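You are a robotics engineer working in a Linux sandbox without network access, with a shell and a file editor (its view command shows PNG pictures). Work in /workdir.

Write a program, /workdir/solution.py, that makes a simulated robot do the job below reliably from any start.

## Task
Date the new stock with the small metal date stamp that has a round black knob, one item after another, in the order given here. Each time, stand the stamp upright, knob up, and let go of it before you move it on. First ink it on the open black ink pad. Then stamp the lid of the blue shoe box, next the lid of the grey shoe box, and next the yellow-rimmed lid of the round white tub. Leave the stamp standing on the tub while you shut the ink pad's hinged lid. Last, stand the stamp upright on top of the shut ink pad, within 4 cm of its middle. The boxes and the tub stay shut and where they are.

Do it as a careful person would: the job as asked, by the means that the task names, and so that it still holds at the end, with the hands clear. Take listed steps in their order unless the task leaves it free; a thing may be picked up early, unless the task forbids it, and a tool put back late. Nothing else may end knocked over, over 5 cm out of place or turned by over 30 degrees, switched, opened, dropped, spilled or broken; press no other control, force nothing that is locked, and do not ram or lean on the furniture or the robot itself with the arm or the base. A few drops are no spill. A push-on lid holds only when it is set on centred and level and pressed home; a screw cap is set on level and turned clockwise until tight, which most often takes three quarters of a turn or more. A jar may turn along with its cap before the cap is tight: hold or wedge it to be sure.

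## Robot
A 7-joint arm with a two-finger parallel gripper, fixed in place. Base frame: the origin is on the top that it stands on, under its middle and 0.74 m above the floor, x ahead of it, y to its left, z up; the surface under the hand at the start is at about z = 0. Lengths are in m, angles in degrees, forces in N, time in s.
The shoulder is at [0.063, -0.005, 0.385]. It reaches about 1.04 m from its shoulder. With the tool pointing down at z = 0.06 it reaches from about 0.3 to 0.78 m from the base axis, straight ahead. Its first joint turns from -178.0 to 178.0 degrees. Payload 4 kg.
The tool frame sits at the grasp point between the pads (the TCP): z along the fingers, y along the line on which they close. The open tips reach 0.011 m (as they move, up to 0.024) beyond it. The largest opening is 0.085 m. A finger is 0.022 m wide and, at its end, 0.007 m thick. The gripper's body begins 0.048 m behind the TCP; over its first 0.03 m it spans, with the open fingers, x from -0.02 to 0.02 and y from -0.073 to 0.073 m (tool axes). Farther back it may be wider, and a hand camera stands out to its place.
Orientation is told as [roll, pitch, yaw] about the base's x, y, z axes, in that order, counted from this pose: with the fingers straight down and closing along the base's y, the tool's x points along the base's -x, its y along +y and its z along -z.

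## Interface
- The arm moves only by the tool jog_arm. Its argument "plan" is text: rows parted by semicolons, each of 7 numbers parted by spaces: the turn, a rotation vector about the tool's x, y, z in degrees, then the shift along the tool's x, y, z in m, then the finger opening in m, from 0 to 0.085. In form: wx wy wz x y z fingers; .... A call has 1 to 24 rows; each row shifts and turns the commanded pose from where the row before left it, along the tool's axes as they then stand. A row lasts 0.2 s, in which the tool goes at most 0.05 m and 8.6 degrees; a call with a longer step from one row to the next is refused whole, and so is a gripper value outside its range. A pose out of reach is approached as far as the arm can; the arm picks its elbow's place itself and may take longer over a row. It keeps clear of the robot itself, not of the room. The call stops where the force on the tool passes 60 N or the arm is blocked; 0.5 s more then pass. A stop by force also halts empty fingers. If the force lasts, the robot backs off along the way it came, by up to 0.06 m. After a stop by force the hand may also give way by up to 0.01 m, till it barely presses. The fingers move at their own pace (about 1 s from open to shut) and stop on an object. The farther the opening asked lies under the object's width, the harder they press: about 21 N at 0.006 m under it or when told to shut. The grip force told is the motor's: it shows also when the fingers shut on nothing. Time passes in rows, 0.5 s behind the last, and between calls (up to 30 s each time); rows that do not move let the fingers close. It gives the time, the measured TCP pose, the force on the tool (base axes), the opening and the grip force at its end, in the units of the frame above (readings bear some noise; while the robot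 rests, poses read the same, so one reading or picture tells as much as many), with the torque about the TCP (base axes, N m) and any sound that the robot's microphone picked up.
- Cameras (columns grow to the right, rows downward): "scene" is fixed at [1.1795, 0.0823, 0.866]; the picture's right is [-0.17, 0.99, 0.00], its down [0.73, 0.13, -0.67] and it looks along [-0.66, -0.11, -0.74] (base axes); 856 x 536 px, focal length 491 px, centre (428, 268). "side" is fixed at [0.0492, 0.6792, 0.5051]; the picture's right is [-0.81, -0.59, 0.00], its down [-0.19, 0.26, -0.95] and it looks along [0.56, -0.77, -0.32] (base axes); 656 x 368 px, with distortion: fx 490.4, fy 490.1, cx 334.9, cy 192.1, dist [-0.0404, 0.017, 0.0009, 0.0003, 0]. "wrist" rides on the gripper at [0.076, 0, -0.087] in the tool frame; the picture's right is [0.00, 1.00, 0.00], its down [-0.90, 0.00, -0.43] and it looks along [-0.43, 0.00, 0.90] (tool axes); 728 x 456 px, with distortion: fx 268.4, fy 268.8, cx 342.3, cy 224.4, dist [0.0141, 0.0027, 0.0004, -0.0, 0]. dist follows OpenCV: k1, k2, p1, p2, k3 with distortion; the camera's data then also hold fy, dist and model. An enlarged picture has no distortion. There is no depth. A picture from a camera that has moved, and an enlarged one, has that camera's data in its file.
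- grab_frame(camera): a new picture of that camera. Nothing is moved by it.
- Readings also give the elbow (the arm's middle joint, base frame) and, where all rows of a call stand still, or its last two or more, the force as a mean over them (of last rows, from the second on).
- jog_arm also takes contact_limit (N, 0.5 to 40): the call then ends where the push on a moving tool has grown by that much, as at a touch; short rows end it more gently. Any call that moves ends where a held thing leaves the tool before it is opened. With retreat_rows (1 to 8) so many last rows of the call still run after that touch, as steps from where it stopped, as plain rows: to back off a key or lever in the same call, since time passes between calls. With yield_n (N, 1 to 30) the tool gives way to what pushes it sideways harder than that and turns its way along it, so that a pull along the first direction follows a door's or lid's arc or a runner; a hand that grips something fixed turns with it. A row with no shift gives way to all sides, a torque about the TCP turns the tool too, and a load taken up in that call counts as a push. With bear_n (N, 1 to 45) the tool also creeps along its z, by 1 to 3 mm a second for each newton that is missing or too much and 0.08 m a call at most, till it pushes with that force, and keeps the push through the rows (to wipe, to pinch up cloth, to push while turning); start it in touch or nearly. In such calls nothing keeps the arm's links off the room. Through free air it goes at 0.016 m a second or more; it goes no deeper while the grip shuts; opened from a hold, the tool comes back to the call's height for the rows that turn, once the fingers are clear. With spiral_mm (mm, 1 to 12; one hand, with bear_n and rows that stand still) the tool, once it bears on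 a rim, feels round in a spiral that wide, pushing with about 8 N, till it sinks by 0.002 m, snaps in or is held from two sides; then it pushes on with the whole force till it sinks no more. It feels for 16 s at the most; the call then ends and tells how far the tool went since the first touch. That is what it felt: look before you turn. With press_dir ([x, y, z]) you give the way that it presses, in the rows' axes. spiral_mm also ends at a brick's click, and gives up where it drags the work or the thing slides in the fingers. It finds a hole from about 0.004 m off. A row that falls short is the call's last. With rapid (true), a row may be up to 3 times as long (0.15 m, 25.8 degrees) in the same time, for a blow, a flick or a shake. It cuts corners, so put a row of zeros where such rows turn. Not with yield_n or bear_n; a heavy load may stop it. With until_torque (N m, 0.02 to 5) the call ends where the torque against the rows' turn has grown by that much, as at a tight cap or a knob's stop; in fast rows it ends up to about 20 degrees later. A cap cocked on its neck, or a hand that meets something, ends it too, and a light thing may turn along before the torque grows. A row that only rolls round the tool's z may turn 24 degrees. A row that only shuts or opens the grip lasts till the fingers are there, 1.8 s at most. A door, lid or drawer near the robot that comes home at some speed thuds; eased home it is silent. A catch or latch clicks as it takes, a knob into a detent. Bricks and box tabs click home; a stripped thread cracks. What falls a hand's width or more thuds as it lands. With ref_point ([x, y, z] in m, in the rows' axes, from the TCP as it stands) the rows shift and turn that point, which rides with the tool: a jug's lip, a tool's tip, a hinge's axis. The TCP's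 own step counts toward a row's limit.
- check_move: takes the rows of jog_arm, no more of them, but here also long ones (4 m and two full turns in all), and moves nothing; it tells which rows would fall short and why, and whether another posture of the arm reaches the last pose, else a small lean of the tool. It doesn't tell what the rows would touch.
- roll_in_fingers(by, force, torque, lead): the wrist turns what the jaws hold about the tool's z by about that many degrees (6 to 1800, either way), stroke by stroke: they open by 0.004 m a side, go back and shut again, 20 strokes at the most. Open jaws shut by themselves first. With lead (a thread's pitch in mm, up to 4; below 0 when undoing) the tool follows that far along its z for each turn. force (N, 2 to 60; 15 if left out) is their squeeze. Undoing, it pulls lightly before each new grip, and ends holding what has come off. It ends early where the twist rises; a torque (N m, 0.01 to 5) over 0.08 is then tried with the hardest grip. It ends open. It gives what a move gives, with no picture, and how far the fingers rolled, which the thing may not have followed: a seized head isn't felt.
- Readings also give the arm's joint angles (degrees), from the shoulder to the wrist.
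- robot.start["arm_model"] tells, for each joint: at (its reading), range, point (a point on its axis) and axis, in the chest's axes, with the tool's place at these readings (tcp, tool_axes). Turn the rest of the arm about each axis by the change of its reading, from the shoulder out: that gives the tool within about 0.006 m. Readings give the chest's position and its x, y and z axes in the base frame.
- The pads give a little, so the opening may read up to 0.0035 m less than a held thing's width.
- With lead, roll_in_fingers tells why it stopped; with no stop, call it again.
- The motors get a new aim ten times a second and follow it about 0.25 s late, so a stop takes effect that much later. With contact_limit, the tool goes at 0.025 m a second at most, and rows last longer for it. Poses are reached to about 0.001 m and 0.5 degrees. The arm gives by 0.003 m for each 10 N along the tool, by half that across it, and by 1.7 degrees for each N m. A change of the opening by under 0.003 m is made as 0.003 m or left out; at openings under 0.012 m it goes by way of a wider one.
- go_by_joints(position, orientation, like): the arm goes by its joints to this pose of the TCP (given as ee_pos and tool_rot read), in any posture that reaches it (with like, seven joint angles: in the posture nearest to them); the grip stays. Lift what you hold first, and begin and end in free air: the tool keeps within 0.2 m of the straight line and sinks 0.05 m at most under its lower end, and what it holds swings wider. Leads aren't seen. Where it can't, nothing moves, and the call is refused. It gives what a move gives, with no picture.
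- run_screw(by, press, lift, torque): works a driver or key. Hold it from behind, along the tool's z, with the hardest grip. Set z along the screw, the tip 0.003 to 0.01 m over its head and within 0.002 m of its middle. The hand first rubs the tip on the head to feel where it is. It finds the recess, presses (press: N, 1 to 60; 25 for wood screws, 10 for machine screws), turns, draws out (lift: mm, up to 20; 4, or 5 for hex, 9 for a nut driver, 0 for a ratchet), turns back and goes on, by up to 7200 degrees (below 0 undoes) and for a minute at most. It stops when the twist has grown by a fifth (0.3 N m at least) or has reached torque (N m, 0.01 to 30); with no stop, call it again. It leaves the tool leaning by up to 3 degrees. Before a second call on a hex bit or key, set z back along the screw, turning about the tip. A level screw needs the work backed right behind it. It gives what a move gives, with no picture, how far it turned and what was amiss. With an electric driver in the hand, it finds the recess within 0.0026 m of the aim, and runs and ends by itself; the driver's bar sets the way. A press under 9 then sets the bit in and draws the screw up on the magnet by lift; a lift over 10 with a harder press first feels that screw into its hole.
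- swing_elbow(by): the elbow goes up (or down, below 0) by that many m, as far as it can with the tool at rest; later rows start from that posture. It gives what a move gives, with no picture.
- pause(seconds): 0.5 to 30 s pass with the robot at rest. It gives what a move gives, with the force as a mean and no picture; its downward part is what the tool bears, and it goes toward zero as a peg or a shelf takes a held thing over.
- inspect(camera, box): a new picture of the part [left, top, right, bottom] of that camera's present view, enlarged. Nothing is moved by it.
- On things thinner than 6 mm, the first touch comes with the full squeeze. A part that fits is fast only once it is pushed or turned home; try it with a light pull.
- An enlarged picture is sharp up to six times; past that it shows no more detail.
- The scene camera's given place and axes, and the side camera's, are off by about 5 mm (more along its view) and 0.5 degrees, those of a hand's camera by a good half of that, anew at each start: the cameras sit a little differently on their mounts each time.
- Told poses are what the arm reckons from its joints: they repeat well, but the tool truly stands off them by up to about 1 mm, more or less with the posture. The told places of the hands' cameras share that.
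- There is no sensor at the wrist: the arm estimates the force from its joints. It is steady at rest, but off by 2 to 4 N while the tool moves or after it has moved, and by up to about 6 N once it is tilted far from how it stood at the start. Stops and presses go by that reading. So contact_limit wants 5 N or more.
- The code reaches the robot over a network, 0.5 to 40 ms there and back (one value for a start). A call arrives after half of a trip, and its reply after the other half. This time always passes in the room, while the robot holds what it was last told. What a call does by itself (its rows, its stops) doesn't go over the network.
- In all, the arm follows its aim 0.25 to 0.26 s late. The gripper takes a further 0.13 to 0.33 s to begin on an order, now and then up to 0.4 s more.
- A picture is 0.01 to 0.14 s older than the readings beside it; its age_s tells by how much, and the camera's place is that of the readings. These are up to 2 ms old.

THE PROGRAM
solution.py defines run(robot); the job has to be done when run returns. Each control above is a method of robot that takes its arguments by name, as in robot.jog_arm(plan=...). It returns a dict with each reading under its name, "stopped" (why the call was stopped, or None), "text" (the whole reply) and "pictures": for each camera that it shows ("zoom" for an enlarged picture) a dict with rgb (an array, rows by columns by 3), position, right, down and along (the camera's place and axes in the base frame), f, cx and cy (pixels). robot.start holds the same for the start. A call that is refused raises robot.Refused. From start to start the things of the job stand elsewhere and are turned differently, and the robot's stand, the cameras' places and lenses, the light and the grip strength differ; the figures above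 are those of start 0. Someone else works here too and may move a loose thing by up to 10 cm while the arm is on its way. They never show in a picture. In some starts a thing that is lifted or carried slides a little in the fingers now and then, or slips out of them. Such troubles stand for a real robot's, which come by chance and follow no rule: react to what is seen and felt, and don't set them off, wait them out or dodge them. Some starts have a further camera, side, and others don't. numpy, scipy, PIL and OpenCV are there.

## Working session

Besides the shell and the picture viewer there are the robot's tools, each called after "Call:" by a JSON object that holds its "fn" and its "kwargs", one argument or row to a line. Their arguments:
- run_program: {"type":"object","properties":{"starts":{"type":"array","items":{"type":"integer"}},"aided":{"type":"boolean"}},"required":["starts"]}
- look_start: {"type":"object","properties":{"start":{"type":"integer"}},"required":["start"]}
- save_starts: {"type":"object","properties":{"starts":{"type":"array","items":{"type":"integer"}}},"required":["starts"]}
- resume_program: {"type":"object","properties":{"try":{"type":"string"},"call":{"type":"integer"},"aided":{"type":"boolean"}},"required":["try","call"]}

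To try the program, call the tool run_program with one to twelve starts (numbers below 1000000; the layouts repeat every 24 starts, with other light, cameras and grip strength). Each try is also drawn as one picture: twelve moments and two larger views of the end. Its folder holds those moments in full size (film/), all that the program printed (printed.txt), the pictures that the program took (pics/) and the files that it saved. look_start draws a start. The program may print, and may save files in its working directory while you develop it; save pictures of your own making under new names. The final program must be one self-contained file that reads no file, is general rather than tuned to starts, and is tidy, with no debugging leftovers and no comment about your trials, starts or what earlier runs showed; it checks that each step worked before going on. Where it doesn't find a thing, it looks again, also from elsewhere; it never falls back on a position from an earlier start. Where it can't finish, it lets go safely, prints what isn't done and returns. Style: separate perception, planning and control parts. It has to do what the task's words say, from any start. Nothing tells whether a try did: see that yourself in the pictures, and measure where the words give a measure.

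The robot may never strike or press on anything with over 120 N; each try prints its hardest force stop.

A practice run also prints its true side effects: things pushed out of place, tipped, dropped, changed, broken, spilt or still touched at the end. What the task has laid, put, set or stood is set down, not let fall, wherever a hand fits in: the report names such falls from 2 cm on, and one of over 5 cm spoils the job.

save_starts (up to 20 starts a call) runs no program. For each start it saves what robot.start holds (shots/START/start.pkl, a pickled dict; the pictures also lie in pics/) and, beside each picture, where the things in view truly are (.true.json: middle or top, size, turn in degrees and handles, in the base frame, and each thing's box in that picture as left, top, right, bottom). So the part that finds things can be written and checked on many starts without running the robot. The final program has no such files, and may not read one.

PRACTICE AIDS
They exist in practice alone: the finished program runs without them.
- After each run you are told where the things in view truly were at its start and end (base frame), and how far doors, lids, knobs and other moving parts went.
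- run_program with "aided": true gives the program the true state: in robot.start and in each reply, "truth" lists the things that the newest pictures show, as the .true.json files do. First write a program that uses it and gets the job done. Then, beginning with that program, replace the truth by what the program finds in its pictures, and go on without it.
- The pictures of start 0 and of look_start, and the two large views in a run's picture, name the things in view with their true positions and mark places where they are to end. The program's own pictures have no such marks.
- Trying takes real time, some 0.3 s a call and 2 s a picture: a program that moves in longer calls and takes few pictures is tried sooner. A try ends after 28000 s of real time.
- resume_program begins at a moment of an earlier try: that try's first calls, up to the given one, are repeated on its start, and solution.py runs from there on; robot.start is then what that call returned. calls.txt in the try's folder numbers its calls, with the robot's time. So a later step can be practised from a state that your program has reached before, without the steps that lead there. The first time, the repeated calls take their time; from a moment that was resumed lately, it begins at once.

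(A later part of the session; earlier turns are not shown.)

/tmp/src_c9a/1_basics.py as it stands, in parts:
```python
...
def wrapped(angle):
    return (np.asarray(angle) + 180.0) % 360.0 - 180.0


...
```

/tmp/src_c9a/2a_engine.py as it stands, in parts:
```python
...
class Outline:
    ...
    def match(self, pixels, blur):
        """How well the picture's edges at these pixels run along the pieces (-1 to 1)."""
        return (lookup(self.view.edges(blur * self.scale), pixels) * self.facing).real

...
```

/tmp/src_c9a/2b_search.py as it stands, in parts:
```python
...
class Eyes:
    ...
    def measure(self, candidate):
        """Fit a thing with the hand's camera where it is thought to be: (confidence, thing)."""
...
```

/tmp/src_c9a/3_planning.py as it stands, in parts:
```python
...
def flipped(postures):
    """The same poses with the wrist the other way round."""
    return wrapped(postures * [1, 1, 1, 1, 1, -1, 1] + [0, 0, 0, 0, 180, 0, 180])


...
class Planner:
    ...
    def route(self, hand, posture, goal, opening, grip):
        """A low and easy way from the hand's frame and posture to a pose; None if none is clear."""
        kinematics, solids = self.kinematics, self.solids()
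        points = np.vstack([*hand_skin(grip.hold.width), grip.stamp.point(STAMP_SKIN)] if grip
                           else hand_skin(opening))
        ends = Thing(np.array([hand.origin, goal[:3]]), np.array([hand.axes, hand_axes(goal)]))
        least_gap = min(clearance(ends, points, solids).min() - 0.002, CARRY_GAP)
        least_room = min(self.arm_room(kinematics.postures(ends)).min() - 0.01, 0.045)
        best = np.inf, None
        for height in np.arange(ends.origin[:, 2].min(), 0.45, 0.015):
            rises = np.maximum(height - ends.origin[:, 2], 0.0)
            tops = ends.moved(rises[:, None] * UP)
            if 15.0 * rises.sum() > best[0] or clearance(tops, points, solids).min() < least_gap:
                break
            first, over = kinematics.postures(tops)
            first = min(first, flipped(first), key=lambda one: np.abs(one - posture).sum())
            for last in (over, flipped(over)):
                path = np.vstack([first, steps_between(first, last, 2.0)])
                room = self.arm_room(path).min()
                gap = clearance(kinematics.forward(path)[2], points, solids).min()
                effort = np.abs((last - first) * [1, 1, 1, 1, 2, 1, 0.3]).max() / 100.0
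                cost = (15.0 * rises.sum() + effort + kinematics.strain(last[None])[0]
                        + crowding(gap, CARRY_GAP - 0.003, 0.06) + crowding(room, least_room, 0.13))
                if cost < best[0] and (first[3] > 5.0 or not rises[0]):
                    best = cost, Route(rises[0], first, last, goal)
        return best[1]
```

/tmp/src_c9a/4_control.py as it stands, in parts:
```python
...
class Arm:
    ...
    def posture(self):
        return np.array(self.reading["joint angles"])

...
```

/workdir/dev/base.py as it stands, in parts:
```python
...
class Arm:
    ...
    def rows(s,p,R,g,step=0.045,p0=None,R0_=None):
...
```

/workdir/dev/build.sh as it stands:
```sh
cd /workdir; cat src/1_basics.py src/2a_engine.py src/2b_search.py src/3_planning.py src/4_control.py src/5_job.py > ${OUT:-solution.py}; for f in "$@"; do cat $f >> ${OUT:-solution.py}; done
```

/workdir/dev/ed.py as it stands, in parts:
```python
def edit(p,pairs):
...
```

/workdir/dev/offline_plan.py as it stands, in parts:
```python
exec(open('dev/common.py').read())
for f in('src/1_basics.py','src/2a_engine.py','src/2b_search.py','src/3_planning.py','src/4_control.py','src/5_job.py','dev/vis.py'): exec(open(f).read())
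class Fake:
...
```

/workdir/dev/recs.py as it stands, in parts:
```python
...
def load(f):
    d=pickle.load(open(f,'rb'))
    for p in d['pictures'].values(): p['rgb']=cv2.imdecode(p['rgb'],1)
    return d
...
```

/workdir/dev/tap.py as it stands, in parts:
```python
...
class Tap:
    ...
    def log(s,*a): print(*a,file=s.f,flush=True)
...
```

```bash
cd /workdir && cat > /tmp/e2.py <<'E'
import sys; sys.path.insert(0,'dev')
from ed import edit
edit('3_planning.py',[("""            first = min(first, flipped(first), key=lambda one: np.abs(one - posture).sum())
""","""            first = min(first, flipped(first), key=lambda one: np.abs(one - posture).sum())
            first[6] = posture[6] + wrapped(first[6] - posture[6])
""")])
E
python3 /tmp/e2.py; sed -n 20,80p dev/synth.py; (OMP_NUM_THREADS=1 timeout 560 python3 dev/synth.py 0 12 2 full > /tmp/sy_a.txt 2>&1 &  OMP_NUM_THREADS=1 timeout 560 python3 dev/synth.py 12 24 2 full > /tmp/sy_b.txt 2>&1; wait); cat /tmp/sy_a.txt /tmp/sy_b.txt | cut -c1-170
```

```text
        st=Stamp(at(rng.uniform(-.2,.12),.14+.33*rng.uniform()**1.3),turned('z',rng.uniform(0,360)))
        if r(tub)<.99 and .38<r(pad)<.8 and .245<r(st)<.67 and gap(tub,[g,b])>.028 and gap(pad,[g,b])>.008 and gap(pad,[tub])>.04 and gap(st,[g,b])>.018 and gap(st,[pad,tub])>.029 and j.planner.solids()[0].distance(pts(st)).min()>.06: break
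    j.things.clear(); j.things.update({BlueBox:b,GreyBox:g,Tub:tub,Pad:pad,Stamp:st}); j.planner.table_points.clear(); j.planner.note_table(); open_room(j)
def lid_case(j):
    pl,K,T=j.planner,j.kinematics,j.things; T[Stamp]=Stamp(T[Tub].origin+TUB_TOP*UP)
    vs=pl.viewpoints(T[Pad],.27,4)
    if not len(vs): return 'NOVIEW'
    hand=vs[0]; post=K.postures(frame_of(hand))
    out=''
    for _ in range(4):
        m=next((m for m in pl.lid_ways(hand) if pl.route(frame_of(hand),post,m.path[0],READY_OPENING,None)),None)
        if m is None: return out+'NOLID'
        p=m.path[0]; out+='%s(%d,%d,%d) '%('rim' if m.pull_to else 'lid',K.swing(p),p[4],p[5])
        if not m.pull_to: return out
        T[Pad]=replace(T[Pad],lid_angle=m.pull_to)
    return out+'LOOP'
def make(n,c):
    j,_=setup(n); T0=dict(j.things); layout(j,T0,np.random.default_rng(1000*n+c)); return j
if A and A[0]!='-':
  for n in range(int(A[0]),int(A[1])):
    j,_=setup(n); T0=dict(j.things)
    for c in range(int(A[2])):
        layout(j,T0,np.random.default_rng(1000*n+c)); T=j.things; t0=time.time(); out=''
        top=T[Pad].lid().point([[x,-.072,.008] for x in(-.055,0,.055)]); lg=np.min([s.distance(top) for s in solids_of([T[BlueBox],T[GreyBox],T[Tub]])],axis=0)
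        if len(A)>3:
          for i,kind in enumerate((Pad,BlueBox,GreyBox,Tub,Pad)):
            if i==4: out+=' '+lid_case(j); T[Pad]=replace(T[Pad],lid_angle=0.)
            res=simulate(j,T[Stamp],kind); out+=' |'+res
            T[Stamp]=T[Stamp] if res.endswith('ok') else Stamp(T[kind].origin+T[kind].top*UP)
        else: out=lid_case(j)
        print(n,c,'rP%.2f rT%.2f'%(level_distance(T[Pad].origin,SH),level_distance(T[Tub].origin,SH)),'lidgap',(1000*lg).round().astype(int).tolist(),out,'%.0fs'%(time.time()-t0),flush=True)
0 0 rP0.77 rT0.82 lidgap [186, 134, 85]  | L20 ok | L25 ok | L35 ok | L35 ok lid(63,10,-20)  | L25 ok 4s
0 1 rP0.42 rT0.80 lidgap [259, 310, 361]  | L-15 ok | L25 ok | L35 ok | L35 ok lid(1,-10,0)  | L20 ok 5s
1 0 rP0.68 rT0.81 lidgap [80, 131, 141]  | L0 ok | L25 ok | L30 ok | L25 ok lid(-12,20,0)  | L25 ok 5s
1 1 rP0.58 rT0.73 lidgap [121, 101, 99]  | L-10 ok | L25 ok | L25 ok | L25 ok lid(46,0,0)  | L15 ok 5s
2 0 rP0.44 rT0.74 lidgap [176, 217, 257]  | L-30 ok | L20 ok | L30 ok | L30 ok lid(24,0,0)  | L15 ok 5s
2 1 rP0.61 rT0.76 lidgap [248, 294, 342]  | L50 ok | L45 ok | L20 ok | L20 ok lid(40,60,0)  | L55 ok 6s
3 0 rP0.66 rT0.66 lidgap [93, 50, 8]  | L-15 ok | L15 ok | L25 ok | L25 ok lid(-66,10,0)  | L5 ok 6s
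3 1 rP0.63 rT0.88 lidgap [267, 218, 171]  | L-15 ok | L15 ok | L25 ok | L40 ok lid(-79,10,0)  | L40 ok 5s
4 0 rP0.44 rT0.78 lidgap [216, 270, 323]  | L-20 ok | L25 ok | L25 ok | L20 ok lid(-25,0,0)  | L20 ok 5s
4 1 rP0.49 rT0.63 lidgap [149, 100, 46]  | L-10 ok | L25 ok | L25 ok | L15 ok lid(-81,10,0)  | L5 ok 8s
5 0 rP0.77 rT0.85 lidgap [127, 85, 53]  | L15 ok | L50 ok | L50 ok | L30 ok lid(54,10,-20)  | L30 ok 3s
5 1 rP0.72 rT0.82 lidgap [84, 92, 91]  | L10 ok | L50 ok | L50 ok | L40 ok lid(27,10,0)  | L25 ok 4s
6 0 rP0.57 rT0.92 lidgap [34, 85, 136]  | L25 ok | L30 ok | L25 ok | L45 ok lid(1,0,0)  | L45 ok 5s
6 1 rP0.71 rT0.95 lidgap [112, 144, 151]  | L10 ok | L25 ok | L25 ok | L55 ok lid(-67,10,0)  | L55 ok 4s
7 0 rP0.62 rT0.71 lidgap [222, 275, 329]  | L-5 ok | L-10 ok | L-20 ok | L20 ok lid(-89,10,0)  | L10 ok 6s
7 1 rP0.52 rT0.64 lidgap [106, 130, 150]  | L-15 ok | L-10 ok | L-20 ok | L-20 ok lid(-24,10,0)  | L5 ok 7s
8 0 rP0.67 rT0.75 lidgap [168, 114, 61]  | L-20 ok | L25 ok | L25 ok | L15 ok lid(8,10,0)  | L15 ok 5s
8 1 rP0.55 rT0.92 lidgap [314, 282, 253]  | L50 ok | L25 ok | L25 ok | L45 ok lid(-24,-10,0)  | L45 ok 4s
9 0 rP0.62 rT0.89 lidgap [128, 174, 143]  | L-15 ok | L20 ok | L15 ok | L45 ok lid(-43,0,0)  | L40 ok 5s
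9 1 rP0.50 rT0.86 lidgap [223, 273, 323]  | L-15 ok | L20 ok | L15 ok | L40 ok lid(48,10,0)  | L35 ok 5s
10 0 rP0.43 rT0.55 lidgap [15, 63, 68]  | L0 ok | L0 ok | L-15 ok | L-15 ok lid(-34,0,0)  | L5 ok 8s
10 1 rP0.45 rT0.64 lidgap [94, 66, 48]  | L-40 ok | L0 ok | L-15 ok | L-15 ok lid(4,0,0)  | L5 ok 7s
11 0 rP0.63 rT0.99 lidgap [84, 64, 66]  | L0 ok | L30 ok | L35 ok | L65 ok lid(-72,0,0)  | L65 ok 5s
11 1 rP0.73 rT0.97 lidgap [51, 106, 161]  | L10 ok | L30 ok | L35 ok | L60 ok lid(0,20,0)  | L60 ok 4s
12 0 rP0.59 rT0.81 lidgap [34, 89, 144]  | L0 ok | L30 ok | L30 ok | L25 ok lid(12,10,0)  | L25 ok 6s
12 1 rP0.58 rT0.77 lidgap [115, 89, 82]  | L-20 ok | L30 ok | L30 ok | L20 ok lid(43,0,0)  | L20 ok 6s
13 0 rP0.50 rT0.88 lidgap [398, 361, 306]  | L25 ok | L35 ok | L35 ok | L40 ok lid(13,-20,0)  | L40 ok 5s
13 1 rP0.60 rT0.71 lidgap [132, 153, 119]  | L-10 ok | L35 ok | L35 ok | L35 ok lid(-68,10,0)  | L10 ok 7s
14 0 rP0.55 rT0.90 lidgap [227, 178, 132]  | L0 ok | L20 ok | L20 ok | L45 ok lid(16,-10,0)  | L45 ok 5s
14 1 rP0.62 rT0.93 lidgap [347, 378, 365]  | L-25 ok | L20 ok | L20 ok | L50 ok lid(-68,10,0)  | L50 ok 5s
15 0 rP0.54 rT0.73 lidgap [317, 262, 208]  | L-30 ok | L40 ok | L20 ok | L20 ok lid(30,0,20)  | L40 ok 4s
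15 1 rP0.72 rT0.94 lidgap [160, 174, 176]  | L60 ok | L20 ok | L25 ok | L50 ok lid(57,20,0)  | L55 ok 3s
16 0 rP0.51 rT0.77 lidgap [10, 12, 14]  | L5 ok | L35 ok | L40 ok | L25 ok rim(-92,60,0) lid(95,-30,0)  | L20 ok 5s
16 1 rP0.70 rT0.86 lidgap [120, 95, 86]  | L-15 ok | L35 ok | L40 ok | L35 ok lid(34,20,0)  | L35 ok 4s
17 0 rP0.54 rT0.74 lidgap [242, 191, 142]  | L-10 ok | L20 ok | L20 ok | L20 ok lid(0,-10,0)  | L20 ok 5s
17 1 rP0.51 rT0.83 lidgap [299, 247, 197]  | L-15 ok | L20 ok | L20 ok | L25 ok lid(24,-10,0)  | L30 ok 5s
18 0 rP0.55 rT0.87 lidgap [144, 153, 155]  | L-15 ok | L20 ok | L30 ok | L40 ok lid(80,10,0)  | L35 ok 5s
18 1 rP0.56 rT0.76 lidgap [106, 76, 23]  | L30 ok | L25 ok | L30 ok | L30 ok lid(-8,0,0)  | L15 ok 6s
19 0 rP0.45 rT0.77 lidgap [423, 399, 359]  | L-25 ok | L35 ok | L20 ok | L15 ok lid(-24,-30,0)  | L30 ok 5s
19 1 rP0.55 rT0.92 lidgap [59, 78, 117]  | L-15 ok | L20 ok | L25 ok | L45 ok lid(-42,0,0)  | L45 ok 5s
20 0 rP0.41 rT0.86 lidgap [251, 200, 150]  | L55 ok | L35 ok | L35 ok | L35 ok lid(-23,-10,0)  | L35 ok 5s
20 1 rP0.80 rT0.70 lidgap [104, 81, 58]  | L30 ok | L35 ok | L40 ok | L35 ok lid(-54,10,20)  | L20 ok 3s
21 0 rP0.56 rT0.63 lidgap [202, 224, 209]  | L5 ok | L-15 ok | L-20 ok | L-15 ok lid(60,-10,0)  | L5 ok 7s
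21 1 rP0.57 rT0.68 lidgap [164, 171, 179]  | L-15 ok | L-15 ok | L-20 ok | L-20 ok lid(-24,10,0)  | L5 ok 6s
22 0 rP0.51 rT0.88 lidgap [278, 229, 181]  | L-15 ok | L35 ok | L40 ok | L40 ok lid(-34,-10,0)  | L35 ok 5s
22 1 rP0.65 rT0.74 lidgap [162, 109, 56]  | L5 ok | L35 ok | L35 ok | L25 ok lid(-8,10,0)  | L15 ok 5s
23 0 rP0.64 rT0.67 lidgap [92, 127, 131]  | L-15 ok | L25 ok | L25 ok | L20 ok lid(-36,0,0)  | L0 ok 6s
23 1 rP0.56 rT0.74 lidgap [180, 185, 203]  | L-30 ok | L25 ok | L25 ok | L15 ok lid(18,0,0)  | L20 ok 5s
```

```bash
cd /workdir && bash dev/build.sh && python3 dev/unused.py; awk 'length>100' solution.py; rm -rf /tmp/src_c9b; cp -r src /tmp/src_c9b; md5sum solution.py
```

```text
unused ['_', '__init__', 'run']
undefined set()
1961054d094e44c0f9ac34c8ee232b4c  solution.py
```

Call:
{"fn": "run_program", "kwargs": {
  "starts": [300,301,302,303,304,305,306,307,308,309,310,311]
}}

```text
start 300: the program ran to its end; ended at 235 s after 141 calls; force stops 0; side effects: none; picture: runs/050_start300/film.png
truly, at the start (base frame, m): date stamp middle [0.351, -0.098, 0.041], turned 19.0 degrees; ink pad middle [0.455, -0.035, 0.007], turned -88.0 degrees; box lid middle [0.861, -0.27, 0.102], turned -180.0 degrees; box lid middle [0.441, -0.27, 0.102], turned -180.0 degrees; lid middle [0.918, -0.018, 0.106], turned 59.0 degrees; ink pad lid middle [0.509, -0.033, 0.04], turned to 110.1 degrees (shut 0.0, open 180.0)
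truly, at the end (base frame, m): date stamp middle [0.454, -0.034, 0.056], turned 32.0 degrees; ink pad middle [0.455, -0.035, 0.007], turned -88.0 degrees; box lid middle [0.861, -0.27, 0.102], turned 180.0 degrees; box lid middle [0.441, -0.27, 0.102], turned -180.0 degrees; lid middle [0.918, -0.018, 0.106], turned 59.0 degrees; ink pad lid middle [0.455, -0.035, 0.014], turned to -0.0 degrees (shut 0.0, open 180.0); shoe box middle [0.441, -0.27, 0.058], turned -180.0 degrees; trail shoe middle [0.181, -0.438, 0.278], turned -89.0 degrees
truly, parts that move: ink pad lid turns from 0 (shut) to 180 (open) degrees: 110.1 at the start, -0 to 110.1 on the way, -0 at the end

start 301: the program ran to its end; ended at 209 s after 136 calls; force stops 0; side effects: none; picture: runs/050_start301/film.png
truly, at the start (base frame, m): date stamp middle [0.308, 0.095, 0.041], turned -53.0 degrees; ink pad middle [0.558, 0.002, 0.007], turned -83.0 degrees; box lid middle [0.87, -0.302, 0.102], turned 180.0 degrees; box lid middle [0.45, -0.302, 0.102], turned 180.0 degrees; lid middle [0.858, 0.031, 0.106], turned -104.0 degrees; ink pad lid middle [0.612, 0.009, 0.04], turned to 110.1 degrees (shut 0.0, open 180.0); shoe box middle [0.45, -0.302, 0.058], turned 180.0 degrees; green-striped trainer middle [0.082, -0.281, 0.447], turned -90.0 degrees; trail shoe middle [0.081, -0.288, 0.278], turned -89.0 degrees; shoelace middle [0.103, -0.268, 0.631]; knit trainer middle [0.072, -0.295, 0.623], turned -88.0 degrees
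truly, at the end (base frame, m): date stamp middle [0.557, 0.002, 0.056], turned -43.0 degrees; ink pad middle [0.558, 0.002, 0.007], turned -83.0 degrees; box lid middle [0.87, -0.302, 0.102], turned 180.0 degrees; box lid middle [0.45, -0.302, 0.102], turned 180.0 degrees; lid middle [0.858, 0.031, 0.106], turned -104.0 degrees; ink pad lid middle [0.558, 0.002, 0.014], turned to -0.0 degrees (shut 0.0, open 180.0); soda crystals tub middle [0.858, 0.031, 0.054], turned -104.0 degrees; shoe box middle [0.45, -0.302, 0.058], turned 180.0 degrees
truly, parts that move: ink pad lid turns from 0 (shut) to 180 (open) degrees: 110.1 at the start, -0 to 110.1 on the way, -0 at the end

start 302: the program ran to its end; ended at 285 s after 155 calls; force stops 0; side effects: dater tipped; dater on the floor; picture: runs/050_start302/film.png
truly, at the start (base frame, m): date stamp middle [0.427, 0.024, 0.041], turned -45.0 degrees; ink pad middle [0.679, 0.143, 0.007], turned 13.0 degrees; box lid middle [0.82, -0.139, 0.102], turned 180.0 degrees; box lid middle [0.4, -0.139, 0.102], turned 180.0 degrees; lid middle [0.86, 0.06, 0.106], turned 30.0 degrees; ink pad lid middle [0.667, 0.196, 0.04], turned to 110.1 degrees (shut 0.0, open 180.0)
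truly, at the end (base frame, m): date stamp middle [0.653, 1.247, -0.718], turned -97.0 degrees; ink pad middle [0.679, 0.143, 0.007], turned 13.0 degrees; box lid middle [0.82, -0.139, 0.102], turned 180.0 degrees; box lid middle [0.4, -0.139, 0.102], turned 180.0 degrees; lid middle [0.86, 0.06, 0.106], turned 30.0 degrees; ink pad lid middle [0.667, 0.196, 0.04], turned to 110.1 degrees (shut 0.0, open 180.0); shoe box middle [0.4, -0.139, 0.058], turned 180.0 degrees; shoe box middle [0.82, -0.139, 0.058], turned 180.0 degrees; soda crystals tub middle [0.86, 0.06, 0.054], turned 30.0 degrees
truly, parts that move: ink pad lid turns from 0 (shut) to 180 (open) degrees: 110.1 at the start, 110.1 to 110.1 on the way, 110.1 at the end
Not done: ink the stamp, stamp the blue box, stamp the grey box, stamp the tub, shut the ink pad, keep the ink pad in its place, stand the stamp on the shut pad (the stamp is nowhere to be seen).

start 303: the program ran to its end; ended at 194 s after 128 calls; force stops 0; side effects: none; picture: runs/050_start303/film.png
truly, at the start (base frame, m): date stamp middle [0.344, 0.103, 0.041], turned -66.0 degrees; ink pad middle [0.667, 0.107, 0.007], turned 86.0 degrees; box lid middle [0.82, -0.136, 0.102], turned 180.0 degrees; box lid middle [0.4, -0.136, 0.102], turned 180.0 degrees; lid middle [0.824, 0.064, 0.106], turned -115.0 degrees; ink pad lid middle [0.613, 0.111, 0.04], turned to 110.1 degrees (shut 0.0, open 180.0); shoe box middle [0.4, -0.136, 0.058], turned 180.0 degrees; green-striped trainer middle [0.032, -0.331, 0.447], turned -90.0 degrees; trail shoe middle [0.031, -0.338, 0.278], turned -89.0 degrees
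truly, at the end (base frame, m): date stamp middle [0.668, 0.107, 0.056], turned -68.0 degrees; ink pad middle [0.667, 0.107, 0.007], turned 86.0 degrees; box lid middle [0.82, -0.136, 0.102], turned 180.0 degrees; box lid middle [0.4, -0.136, 0.102], turned 180.0 degrees; lid middle [0.824, 0.064, 0.106], turned -115.0 degrees; ink pad lid middle [0.667, 0.107, 0.014], turned to -0.0 degrees (shut 0.0, open 180.0); soda crystals tub middle [0.824, 0.064, 0.054], turned -115.0 degrees; shoe box middle [0.82, -0.136, 0.058], turned 180.0 degrees; shoe box middle [0.4, -0.136, 0.058], turned 180.0 degrees
truly, parts that move: ink pad lid turns from 0 (shut) to 180 (open) degrees: 110.1 at the start, -0 to 110.1 on the way, -0 at the end

start 304: the program ran to its end; ended at 234 s after 137 calls; force stops 0; side effects: none; picture: runs/050_start304/film.png
truly, at the start (base frame, m): date stamp middle [0.3, -0.05, 0.041], turned -26.0 degrees; ink pad middle [0.747, 0.012, 0.007], turned -3.0 degrees; box lid middle [0.888, -0.22, 0.102], turned 180.0 degrees; box lid middle [0.468, -0.22, 0.102], turned 180.0 degrees; lid middle [1.023, 0.101, 0.106], turned 171.0 degrees; ink pad lid middle [0.75, 0.066, 0.04], turned to 110.1 degrees (shut 0.0, open 180.0)
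truly, at the end (base frame, m): date stamp middle [0.746, 0.013, 0.056], turned 155.0 degrees; ink pad middle [0.747, 0.012, 0.007], turned -3.0 degrees; box lid middle [0.888, -0.22, 0.102], turned 180.0 degrees; box lid middle [0.468, -0.22, 0.102], turned 180.0 degrees; lid middle [1.023, 0.101, 0.106], turned 171.0 degrees; ink pad lid middle [0.747, 0.012, 0.014], turned to -0.0 degrees (shut 0.0, open 180.0); shoe box middle [0.468, -0.22, 0.058], turned 180.0 degrees; shoe box middle [0.888, -0.22, 0.058], turned 180.0 degrees; soda crystals tub middle [1.023, 0.101, 0.054], turned 171.0 degrees
truly, parts that move: ink pad lid turns from 0 (shut) to 180 (open) degrees: 110.1 at the start, -0 to 110.1 on the way, -0 at the end

start 305: the program ran to its end; ended at 221 s after 138 calls; force stops 0; side effects: none; picture: runs/050_start305/film.png
truly, at the start (base frame, m): date stamp middle [0.384, -0.036, 0.041], turned -93.0 degrees; ink pad middle [0.419, 0.175, 0.007], turned 173.0 degrees; box lid middle [0.82, -0.197, 0.102], turned 180.0 degrees; box lid middle [0.4, -0.197, 0.102], turned 180.0 degrees; lid middle [0.873, 0.212, 0.106], turned -123.0 degrees; ink pad lid middle [0.412, 0.121, 0.04], turned to 110.1 degrees (shut 0.0, open 180.0)
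truly, at the end (base frame, m): date stamp middle [0.42, 0.175, 0.056], turned -102.0 degrees; ink pad middle [0.419, 0.175, 0.007], turned 173.0 degrees; box lid middle [0.82, -0.197, 0.102], turned 180.0 degrees; box lid middle [0.4, -0.197, 0.102], turned 180.0 degrees; lid middle [0.873, 0.212, 0.106], turned -123.0 degrees; ink pad lid middle [0.419, 0.175, 0.014], turned to -0.0 degrees (shut 0.0, open 180.0); shoe box middle [0.4, -0.197, 0.058], turned 180.0 degrees
truly, parts that move: ink pad lid turns from 0 (shut) to 180 (open) degrees: 110.1 at the start, -0 to 110.1 on the way, -0 at the end

start 306: the program ran to its end; ended at 204 s after 130 calls; force stops 0; side effects: none; picture: runs/050_start306/film.png
truly, at the start (base frame, m): date stamp middle [0.521, 0.188, 0.041], turned -86.0 degrees; ink pad middle [0.552, 0.084, 0.007], turned 162.0 degrees; box lid middle [0.826, -0.22, 0.102], turned 180.0 degrees; box lid middle [0.406, -0.22, 0.102], turned 180.0 degrees; lid middle [0.816, 0.005, 0.106], turned -87.0 degrees; ink pad lid middle [0.535, 0.032, 0.04], turned to 110.1 degrees (shut 0.0, open 180.0)
truly, at the end (base frame, m): date stamp middle [0.553, 0.084, 0.056], turned 171.0 degrees; ink pad middle [0.552, 0.084, 0.007], turned 162.0 degrees; box lid middle [0.826, -0.22, 0.102], turned 180.0 degrees; box lid middle [0.406, -0.22, 0.102], turned 180.0 degrees; lid middle [0.816, 0.005, 0.106], turned -87.0 degrees; ink pad lid middle [0.552, 0.084, 0.014], turned to -0.0 degrees (shut 0.0, open 180.0); soda crystals tub middle [0.816, 0.005, 0.054], turned -87.0 degrees; shoe box middle [0.406, -0.22, 0.058], turned 180.0 degrees
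truly, parts that move: ink pad lid turns from 0 (shut) to 180 (open) degrees: 110.1 at the start, -0 to 110.1 on the way, -0 at the end

start 307: the program ran to its end; ended at 485 s after 275 calls; force stops 0; side effects: none; picture: runs/050_start307/film.png
truly, at the start (base frame, m): date stamp middle [0.407, 0.165, 0.041], turned -111.0 degrees; ink pad middle [0.559, 0.024, 0.007], turned 118.0 degrees; box lid middle [0.82, -0.175, 0.102], turned 180.0 degrees; box lid middle [0.4, -0.175, 0.102], turned 180.0 degrees; lid middle [0.939, 0.041, 0.106], turned -7.0 degrees; ink pad lid middle [0.511, -0.002, 0.04], turned to 110.1 degrees (shut 0.0, open 180.0); shoe box middle [0.4, -0.175, 0.058], turned 180.0 degrees; shoe box middle [0.82, -0.175, 0.058], turned 180.0 degrees
truly, at the end (base frame, m): date stamp middle [0.559, 0.019, 0.056], turned -106.0 degrees; ink pad middle [0.559, 0.024, 0.007], turned 118.0 degrees; box lid middle [0.82, -0.175, 0.102], turned 180.0 degrees; box lid middle [0.4, -0.175, 0.102], turned 180.0 degrees; lid middle [0.939, 0.041, 0.106], turned -7.0 degrees; ink pad lid middle [0.559, 0.024, 0.014], turned to -0.0 degrees (shut 0.0, open 180.0); shoe box middle [0.4, -0.175, 0.058], turned 180.0 degrees; soda crystals tub middle [0.939, 0.041, 0.054], turned -7.0 degrees; shoe box middle [0.82, -0.175, 0.058], turned 180.0 degrees
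truly, parts that move: ink pad lid turns from 0 (shut) to 180 (open) degrees: 110.1 at the start, -0 to 110.2 on the way, -0 at the end

start 308: the program ran to its end; ended at 221 s after 138 calls; force stops 0; side effects: none; picture: runs/050_start308/film.png
truly, at the start (base frame, m): date stamp middle [0.343, 0.009, 0.041], turned -84.0 degrees; ink pad middle [0.622, 0.055, 0.007], turned 13.0 degrees; box lid middle [0.875, -0.27, 0.102], turned -180.0 degrees; box lid middle [0.455, -0.27, 0.102], turned -180.0 degrees; lid middle [0.837, 0.017, 0.106], turned 122.0 degrees; ink pad lid middle [0.61, 0.108, 0.04], turned to 110.1 degrees (shut 0.0, open 180.0)
truly, at the end (base frame, m): date stamp middle [0.622, 0.054, 0.056], turned -160.0 degrees; ink pad middle [0.622, 0.055, 0.007], turned 13.0 degrees; box lid middle [0.875, -0.27, 0.102], turned 180.0 degrees; box lid middle [0.455, -0.27, 0.102], turned 180.0 degrees; lid middle [0.837, 0.017, 0.106], turned 122.0 degrees; ink pad lid middle [0.622, 0.055, 0.014], turned to -0.0 degrees (shut 0.0, open 180.0); soda crystals tub middle [0.837, 0.017, 0.054], turned 122.0 degrees; shoe box middle [0.455, -0.27, 0.058], turned 180.0 degrees
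truly, parts that move: ink pad lid turns from 0 (shut) to 180 (open) degrees: 110.1 at the start, -0 to 110.1 on the way, -0 at the end

start 309: the program ran to its end; ended at 196 s after 128 calls; force stops 0; side effects: none; picture: runs/050_start309/film.png
truly, at the start (base frame, m): date stamp middle [0.422, 0.406, 0.041], turned -155.0 degrees; ink pad middle [0.473, 0.092, 0.007], turned 132.0 degrees; box lid middle [0.278, -0.17, 0.102], turned 90.0 degrees; box lid middle [0.278, 0.25, 0.102], turned 90.0 degrees; lid middle [0.495, -0.218, 0.106], turned 16.0 degrees; ink pad lid middle [0.433, 0.056, 0.04], turned to 110.1 degrees (shut 0.0, open 180.0); soda crystals tub middle [0.495, -0.218, 0.054], turned 16.0 degrees; shoe box middle [0.278, -0.17, 0.058], turned 90.0 degrees
truly, at the end (base frame, m): date stamp middle [0.473, 0.093, 0.056], turned 170.0 degrees; ink pad middle [0.473, 0.092, 0.007], turned 132.0 degrees; box lid middle [0.278, -0.17, 0.102], turned 90.0 degrees; box lid middle [0.278, 0.25, 0.102], turned 90.0 degrees; lid middle [0.495, -0.218, 0.106], turned 16.0 degrees; ink pad lid middle [0.473, 0.092, 0.014], turned to -0.0 degrees (shut 0.0, open 180.0); shoe box middle [0.278, 0.25, 0.058], turned 90.0 degrees; soda crystals tub middle [0.495, -0.218, 0.054], turned 16.0 degrees; shoe box middle [0.278, -0.17, 0.058], turned 90.0 degrees
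truly, parts that move: ink pad lid turns from 0 (shut) to 180 (open) degrees: 110.1 at the start, -0 to 110.1 on the way, -0 at the end

start 310: the program ran to its end; ended at 231 s after 139 calls; force stops 0; side effects: none; picture: runs/050_start310/film.png
truly, at the start (base frame, m): date stamp middle [0.308, -0.053, 0.041], turned -144.0 degrees; ink pad middle [0.525, 0.11, 0.007], turned -149.0 degrees; box lid middle [0.87, -0.294, 0.102], turned 180.0 degrees; box lid middle [0.45, -0.294, 0.102], turned 180.0 degrees; lid middle [0.797, 0.03, 0.106], turned 121.0 degrees; ink pad lid middle [0.553, 0.063, 0.04], turned to 110.1 degrees (shut 0.0, open 180.0); shoe box middle [0.45, -0.294, 0.058], turned 180.0 degrees; soda crystals tub middle [0.797, 0.03, 0.054], turned 121.0 degrees
truly, at the end (base frame, m): date stamp middle [0.525, 0.11, 0.056], turned 50.0 degrees; ink pad middle [0.525, 0.11, 0.007], turned -149.0 degrees; box lid middle [0.87, -0.294, 0.102], turned 180.0 degrees; box lid middle [0.45, -0.294, 0.102], turned 180.0 degrees; lid middle [0.797, 0.03, 0.106], turned 121.0 degrees; ink pad lid middle [0.525, 0.11, 0.014], turned to -0.0 degrees (shut 0.0, open 180.0); soda crystals tub middle [0.797, 0.03, 0.054], turned 121.0 degrees; shoe box middle [0.45, -0.294, 0.058], turned 180.0 degrees
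truly, parts that move: ink pad lid turns from 0 (shut) to 180 (open) degrees: 110.1 at the start, -0 to 110.1 on the way, -0 at the end

start 311: the program ran to its end; ended at 250 s after 148 calls; force stops 0; side effects: none; picture: runs/050_start311/film.png
truly, at the start (base frame, m): date stamp middle [0.329, 0.176, 0.041], turned -8.0 degrees; ink pad middle [0.59, 0.54, 0.007], turned -152.0 degrees; box lid middle [0.769, 0.387, 0.102], turned -135.0 degrees; box lid middle [0.472, 0.09, 0.102], turned -135.0 degrees; lid middle [0.71, 0.711, 0.106], turned 13.0 degrees; ink pad lid middle [0.615, 0.492, 0.04], turned to 110.1 degrees (shut 0.0, open 180.0); shoe box middle [0.472, 0.09, 0.058], turned -135.0 degrees; trail shoe middle [0.367, -0.252, 0.278], turned -44.0 degrees; green-striped trainer middle [0.363, -0.246, 0.447], turned -45.0 degrees
truly, at the end (base frame, m): date stamp middle [0.591, 0.542, 0.056], turned -83.0 degrees; ink pad middle [0.59, 0.541, 0.007], turned -152.0 degrees; box lid middle [0.769, 0.387, 0.102], turned -135.0 degrees; box lid middle [0.472, 0.09, 0.102], turned -135.0 degrees; lid middle [0.71, 0.711, 0.106], turned 13.0 degrees; ink pad lid middle [0.59, 0.541, 0.014], turned to -0.0 degrees (shut 0.0, open 180.0); shoe box middle [0.769, 0.387, 0.058], turned -135.0 degrees; soda crystals tub middle [0.71, 0.711, 0.054], turned 13.0 degrees; shoe box middle [0.472, 0.09, 0.058], turned -135.0 degrees
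truly, parts that move: ink pad lid turns from 0 (shut) to 180 (open) degrees: 110.1 at the start, -0 to 110.2 on the way, -0 at the end
```

View /workdir/runs/050_start302/film.png

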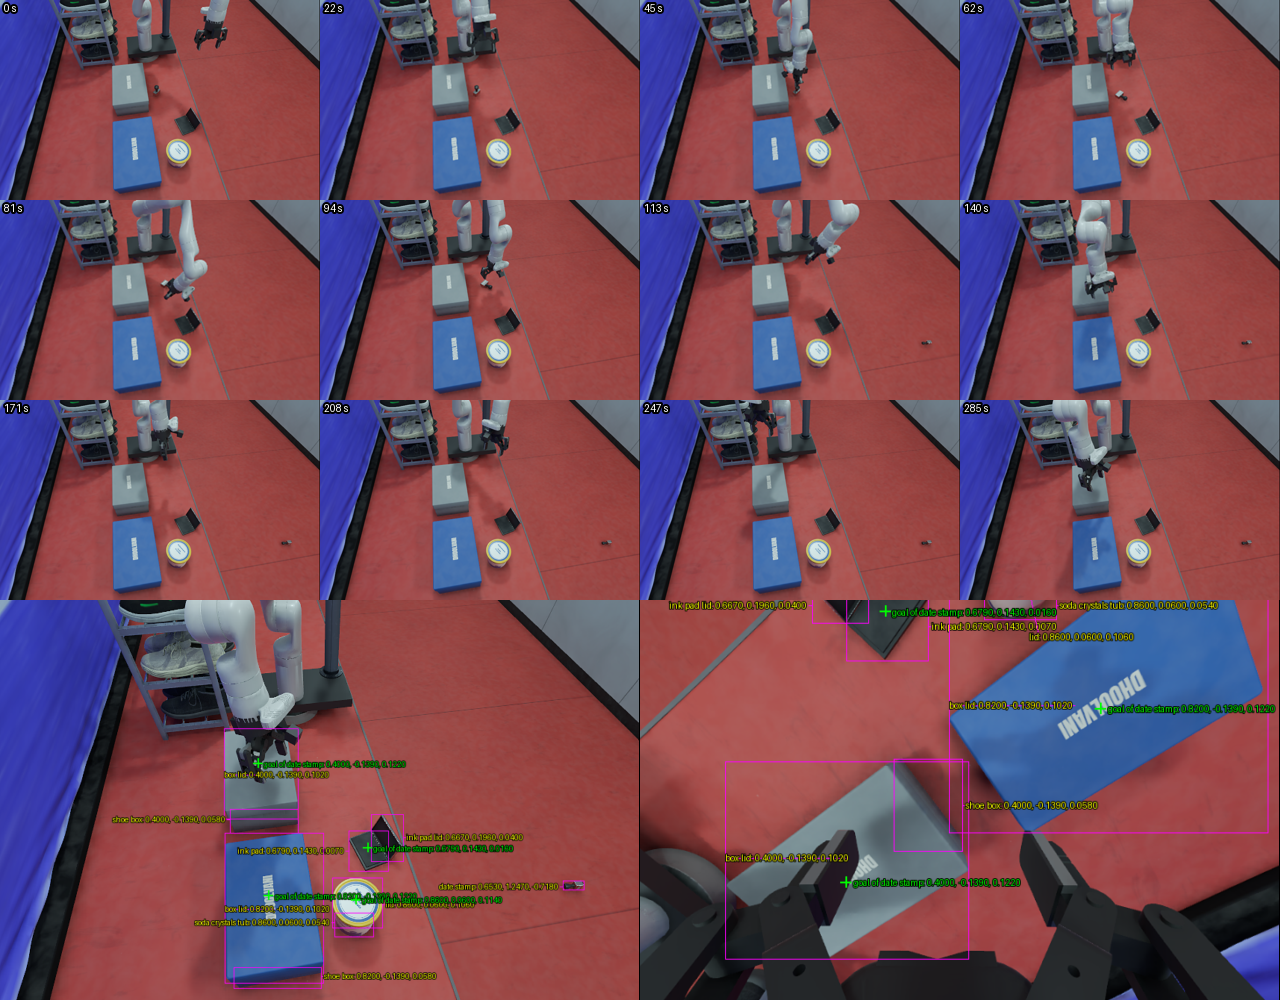

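```bash
cd /workdir && head -45 runs/050_start302/calls.txt | tr '\n' ';'; bash dev/build.sh dev/tap.py
```

```text
1 7.3 s swing_elbow;2 10.2 s go_by_joints;3 13.3 s go_by_joints;4 16.4 s go_by_joints;5 16.4 s grab_frame;6 16.5 s grab_frame;7 16.6 s grab_frame;8 22.2 s grab_frame;9 24.6 s go_by_joints;10 26.2 s go_by_joints;11 26.2 s inspect;12 26.9 s inspect;13 27.4 s grab_frame;14 28.9 s jog_arm;15 33.2 s go_by_joints;16 36.4 s go_by_joints;17 36.4 s inspect;18 38.7 s jog_arm;19 41.0 s jog_arm;20 42.8 s jog_arm;21 44.6 s jog_arm;22 45.9 s jog_arm;23 47.9 s pause;24 49.2 s jog_arm;25 50.5 s jog_arm;26 53.6 s go_by_joints;27 56.7 s go_by_joints;28 56.7 s grab_frame;29 56.9 s grab_frame;30 56.9 s grab_frame;31 62.5 s go_by_joints;32 64.0 s go_by_joints;33 64.0 s inspect;34 64.7 s grab_frame;35 66.4 s jog_arm;36 68.4 s go_by_joints;37 70.2 s go_by_joints;38 70.2 s inspect;39 72.0 s jog_arm;40 73.3 s jog_arm;41 75.6 s jog_arm;42 77.4 s jog_arm;43 78.9 s jog_arm;44 80.2 s jog_arm;45 81.1 s jog_arm;
```

Call:
{"fn": "run_program", "kwargs": {
  "starts": [302],
  "aided": true
}}

```text
start 302: the program ran to its end; ended at 201 s after 130 calls; force stops 0; side effects: none; picture: runs/051_start302/film.png
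truly, at the start (base frame, m): date stamp middle [0.427, 0.024, 0.041], turned -45.0 degrees; ink pad middle [0.679, 0.143, 0.007], turned 13.0 degrees; box lid middle [0.82, -0.139, 0.102], turned 180.0 degrees; box lid middle [0.4, -0.139, 0.102], turned 180.0 degrees; lid middle [0.86, 0.06, 0.106], turned 30.0 degrees; ink pad lid middle [0.667, 0.196, 0.04], turned to 110.1 degrees (shut 0.0, open 180.0)
truly, at the end (base frame, m): date stamp middle [0.678, 0.142, 0.056], turned 18.0 degrees; ink pad middle [0.679, 0.143, 0.007], turned 13.0 degrees; box lid middle [0.82, -0.139, 0.102], turned 180.0 degrees; box lid middle [0.4, -0.139, 0.102], turned 180.0 degrees; lid middle [0.86, 0.06, 0.106], turned 30.0 degrees; ink pad lid middle [0.679, 0.143, 0.014], turned to -0.0 degrees (shut 0.0, open 180.0); soda crystals tub middle [0.86, 0.06, 0.054], turned 30.0 degrees; shoe box middle [0.82, -0.139, 0.058], turned 180.0 degrees; shoe box middle [0.4, -0.139, 0.058], turned 180.0 degrees
truly, parts that move: ink pad lid turns from 0 (shut) to 180 (open) degrees: 110.1 at the start, -0 to 110.1 on the way, -0 at the end
calls 130 pics 39 clock 200.9 cpu 35 {'take_stamp': 5, 'put_stamp': 5, 'push_stamp': 0, 'find': 0, 'shut_pad': 2, 'go_home': 1}
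```

```bash
cd /workdir && sed -n 43,75p runs/050_start302/calls.txt | tr '\n' ';'; echo; ls runs/050_start302 runs/050_start302/film; cat dev/contact.py; python3 - <<'E'
import glob,json,cv2,numpy as np
fs=[f for f in sorted(glob.glob('runs/050_start302/pics/*.png')) if 17<=int(f.split('/')[-1][:3])<=72]
for f in fs:
    j=json.load(open(f[:-4]+'.json')); print(f.split('/')[-1],np.round(j['position'],3),np.round(j['along'],2))
E
```

```text
43 78.9 s jog_arm;44 80.2 s jog_arm;45 81.1 s jog_arm;46 82.4 s jog_arm;47 83.4 s jog_arm;48 85.2 s go_by_joints;49 86.9 s go_by_joints;50 86.9 s grab_frame;51 87.3 s grab_frame;52 87.4 s grab_frame;53 93.0 s go_by_joints;54 93.0 s inspect;55 93.8 s grab_frame;56 95.4 s jog_arm;57 97.1 s go_by_joints;58 98.7 s go_by_joints;59 98.7 s inspect;60 101.3 s jog_arm;61 102.6 s jog_arm;62 105.1 s jog_arm;63 106.9 s jog_arm;64 107.9 s jog_arm;65 110.7 s jog_arm;66 112.0 s go_by_joints;67 113.5 s jog_arm;68 115.5 s pause;69 116.4 s jog_arm;70 117.7 s jog_arm;71 119.3 s go_by_joints;72 120.9 s go_by_joints;73 120.9 s grab_frame;74 121.1 s grab_frame;75 121.1 s grab_frame;
runs/050_start302:
calls.txt
film
film.png
pics
printed.txt
solution.py

runs/050_start302/film:
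00_0s.png
01_22s.png
02_45s.png
03_62s.png
04_81s.png
05_94s.png
06_113s.png
07_140s.png
08_171s.png
09_208s.png
10_247s.png
11_285s.png
import sys,glob,cv2,numpy as np
run,a,b,pat=sys.argv[1],int(sys.argv[2]),int(sys.argv[3]),sys.argv[4]
fs=[f for f in sorted(glob.glob(f'runs/{run}/pics/*{pat}*.png')+glob.glob(f'runs/{run}/pics/*{pat}*.jpg')) if a<=int(f.split('/')[-1][:3])<=b]
ims=[]
for f in fs:
    im=cv2.imread(f); s=200/max(im.shape[:2]); im=cv2.resize(im,None,fx=s,fy=s,interpolation=cv2.INTER_AREA); t=np.zeros((200,200,3),np.uint8); t[:im.shape[0],:im.shape[1]]=im
    cv2.putText(t,f.split('/')[-1][:-4],(3,14),0,.45,(0,255,255)); ims.append(t)
while len(ims)%7: ims.append(0*ims[0])
cv2.imwrite('dev/s.png',np.vstack([np.hstack(ims[i:i+7]) for i in range(0,len(ims),7)]))
021_zoom.png [ 0.442 -0.035  0.262] [-0.08  0.34 -0.94]
036_wrist.png [0.465 0.027 0.488] [-0.27 -0.01 -0.96]
037_scene.png [ 1.157 -0.077  0.92 ] [-0.59  0.1  -0.8 ]
038_side.png [1.116 0.741 0.383] [-0.53 -0.82 -0.23]
042_zoom.png [0.537 0.08  0.217] [-0.43 -0.07 -0.9 ]
043_scene.png [ 1.157 -0.077  0.92 ] [-0.59  0.1  -0.8 ]
048_zoom.png [0.598 0.167 0.164] [-0.6  -0.49 -0.64]
063_wrist.png [0.518 0.078 0.42 ] [-0.26 -0.04 -0.96]
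064_scene.png [ 1.157 -0.077  0.92 ] [-0.59  0.1  -0.8 ]
065_side.png [1.116 0.741 0.383] [-0.53 -0.82 -0.23]
068_zoom.png [0.479 0.15  0.205] [-0.55 -0.2  -0.81]
069_scene.png [ 1.157 -0.077  0.92 ] [-0.59  0.1  -0.8 ]
```

```bash
cd /workdir && cat > solution.py <<'E'
import numpy as np
def run(robot):
    r=robot.start
    print(r['text'][:700])
    r=robot.grab_frame(camera='wrist'); r=robot.grab_frame(camera='side')
    print([ (t['name'],t['centre'],t.get('tilt'),t.get('yaw')) for t in r.get('truth',[]) if 'stamp' in t['name']])
E
python3 - <<'E'
import glob,json,cv2,numpy as np
fs=[f for f in sorted(glob.glob('/workdir/runs/050_start302/pics/*.png')) if 40<=int(f.split('/')[-1][:3])<=95 and ('zoom' in f or 'wrist' in f)][:6]
fs+=['/workdir/runs/050_start302/film/04_81s.png','/workdir/runs/050_start302/film/06_113s.png']
ims=[]
for f in fs:
    im=cv2.imread(f); s=320/max(im.shape[:2]); im=cv2.resize(im,None,fx=s,fy=s,interpolation=cv2.INTER_AREA); t=np.zeros((320,320,3),np.uint8); t[:im.shape[0],:im.shape[1]]=im
    cv2.putText(t,f.split('/')[-1][:-4],(3,14),0,.45,(0,255,255)); ims.append(t)
cv2.imwrite('/workdir/dev/s.png',np.vstack([np.hstack(ims[i:i+4]) for i in (0,4)]))
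E
```

```text
(no output)
```

View /workdir/dev/s.png

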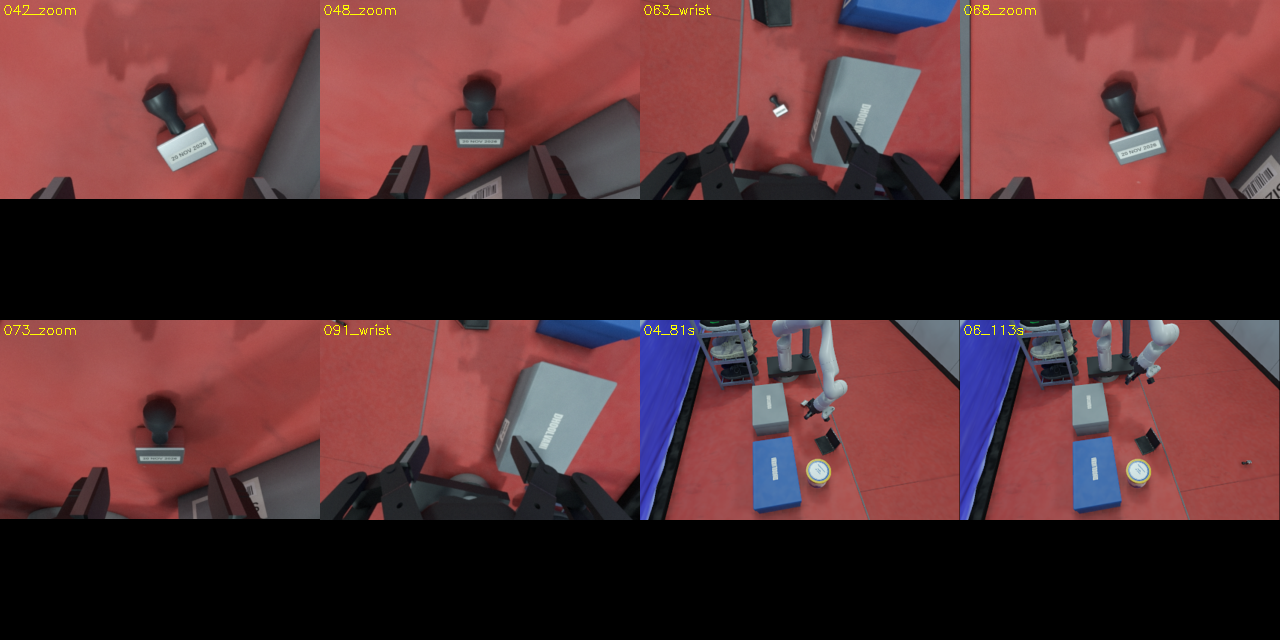

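Call:
{"fn": "resume_program", "kwargs": {
  "try": "050_start302",
  "call": 66,
  "aided": true
}}

```text
start 302: the program ran to its end; ended at 112 s after 2 calls; force stops 0; side effects: dater tipped; dater on the floor; picture: runs/052_start302/film.png
truly, at the start (base frame, m): date stamp middle [0.427, 0.024, 0.041], turned -45.0 degrees; ink pad middle [0.679, 0.143, 0.007], turned 13.0 degrees; box lid middle [0.82, -0.139, 0.102], turned 180.0 degrees; box lid middle [0.4, -0.139, 0.102], turned 180.0 degrees; lid middle [0.86, 0.06, 0.106], turned 30.0 degrees; ink pad lid middle [0.667, 0.196, 0.04], turned to 110.1 degrees (shut 0.0, open 180.0)
truly, at the end (base frame, m): date stamp middle [0.661, 0.734, -0.633], turned -164.0 degrees; ink pad middle [0.679, 0.143, 0.007], turned 13.0 degrees; box lid middle [0.82, -0.139, 0.102], turned 180.0 degrees; box lid middle [0.4, -0.139, 0.102], turned 180.0 degrees; lid middle [0.86, 0.06, 0.106], turned 30.0 degrees; ink pad lid middle [0.667, 0.196, 0.04], turned to 110.1 degrees (shut 0.0, open 180.0); shoe box middle [0.4, -0.139, 0.058], turned 180.0 degrees
truly, parts that move: ink pad lid turns from 0 (shut) to 180 (open) degrees: 110.1 at the start, 110.1 to 110.1 on the way, 110.1 at the end
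clock: 112.0
ee_pos: [0.4321, 0.101, 0.2849]
tool_rot: [5.4, -25.6, -143.3]
contact_force: [-0.3, 1.1, -1.5]
ft_torque: [-0.24, -0.01, 0.0]
opening: 0.0
gripper_force: 22.2
joint angles: [24.3, 34.6, 0.9, 87.8, 10.6, 81.6, 10.8]
elbow: [0.28, 0.0929, 0.7311]
chest position: [-0.0001, 0.0, 0.3849]
chest axes: [[1.0, -0.0001, 0.0], [0.0001, 1.0, 0.0], [0.0, 0.0, 1.0]]
heard: thud
stopped: the held thing left the tool; the commanded pose is now the measured one
[('date stamp', [0.661, 0.734, -0.633], 179, -164.0)]
```

```bash
cd /workdir && python3 - <<'E'
import glob,re,numpy as np
tot=0;ns=0;rows=[]
for f in sorted(glob.glob('runs/*/log.txt')):
    L=open(f).read().split('\n')
    if not any('go_' in l for l in L): continue
    tot+=1
    ev=[i for i,l in enumerate(L) if 'held thing left' in l and re.match(r'\s+\d+ (jog|go_)',l)]
    ns+=bool(ev)
    for i in ev:
        m=re.match(r'\s+(\d+) (\S+) (\S+) \[(.*?)\]',L[i]); p=np.array(eval(m.group(4)))
        nx=next((l for l in L[i:] if l.startswith('<< examine') or (l.startswith('<< measure(Stamp') and float(l.split('-> [')[1][:5])>.45)),'')
        q=re.findall(r'Stamp\(\[(.*?)\] yaw \S+ tilt (\d+)',nx)
        d=np.linalg.norm(np.array(eval(q[-1][0]))[:2]-p[:2]) if q else -1
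        rows.append((f[5:-8],m.group(2),p[2],round(d,2),q[-1][0].split(',')[-1] if q else '',q[-1][1] if q else ''))
print(tot,ns,len(rows))
for r in rows: print(*r,sep=' ',end=' | ')
E
```

```text
113 12 18
008_start4 jog 0.2294 0.01  0.013 88 | 010_start12 go_ 0.247 0.05  0.013 88 | 012_start0 jog 0.1973 0.05  0.013 88 | 012_start4 go_ 0.1614 0.12  0.013 88 | 012_start4 jog 0.2417 0.18  0.013 88 | 012_start9 jog 0.068 -1   | 015_start15 go_ 0.1983 0.15  0.031 104 | 015_start15 jog 0.1746 0.05  0.029 105 | 016_start24 go_ 0.2337 0.04  0.024 90 | 019_start17 go_ 0.1028 0.03  0.024 90 | 019_start17 go_ 0.2666 0.17  0.009 18 | 021_start19 go_ 0.2058 0.13  0.013 88 | 021_start19 jog 0.1353 0.07  0.013 88 | 025_start23 go_ 0.1822 0.05  0.013 88 | 029_start54 go_ 0.1587 0.02  0.01 72 | 049_start261 jog 0.1842 0.01  0.0 0 | 049_start261 go_ 0.2344 0.11  0.013 88 | 049_start261 go_ 0.2313 0.07  0.013 88 | 
```

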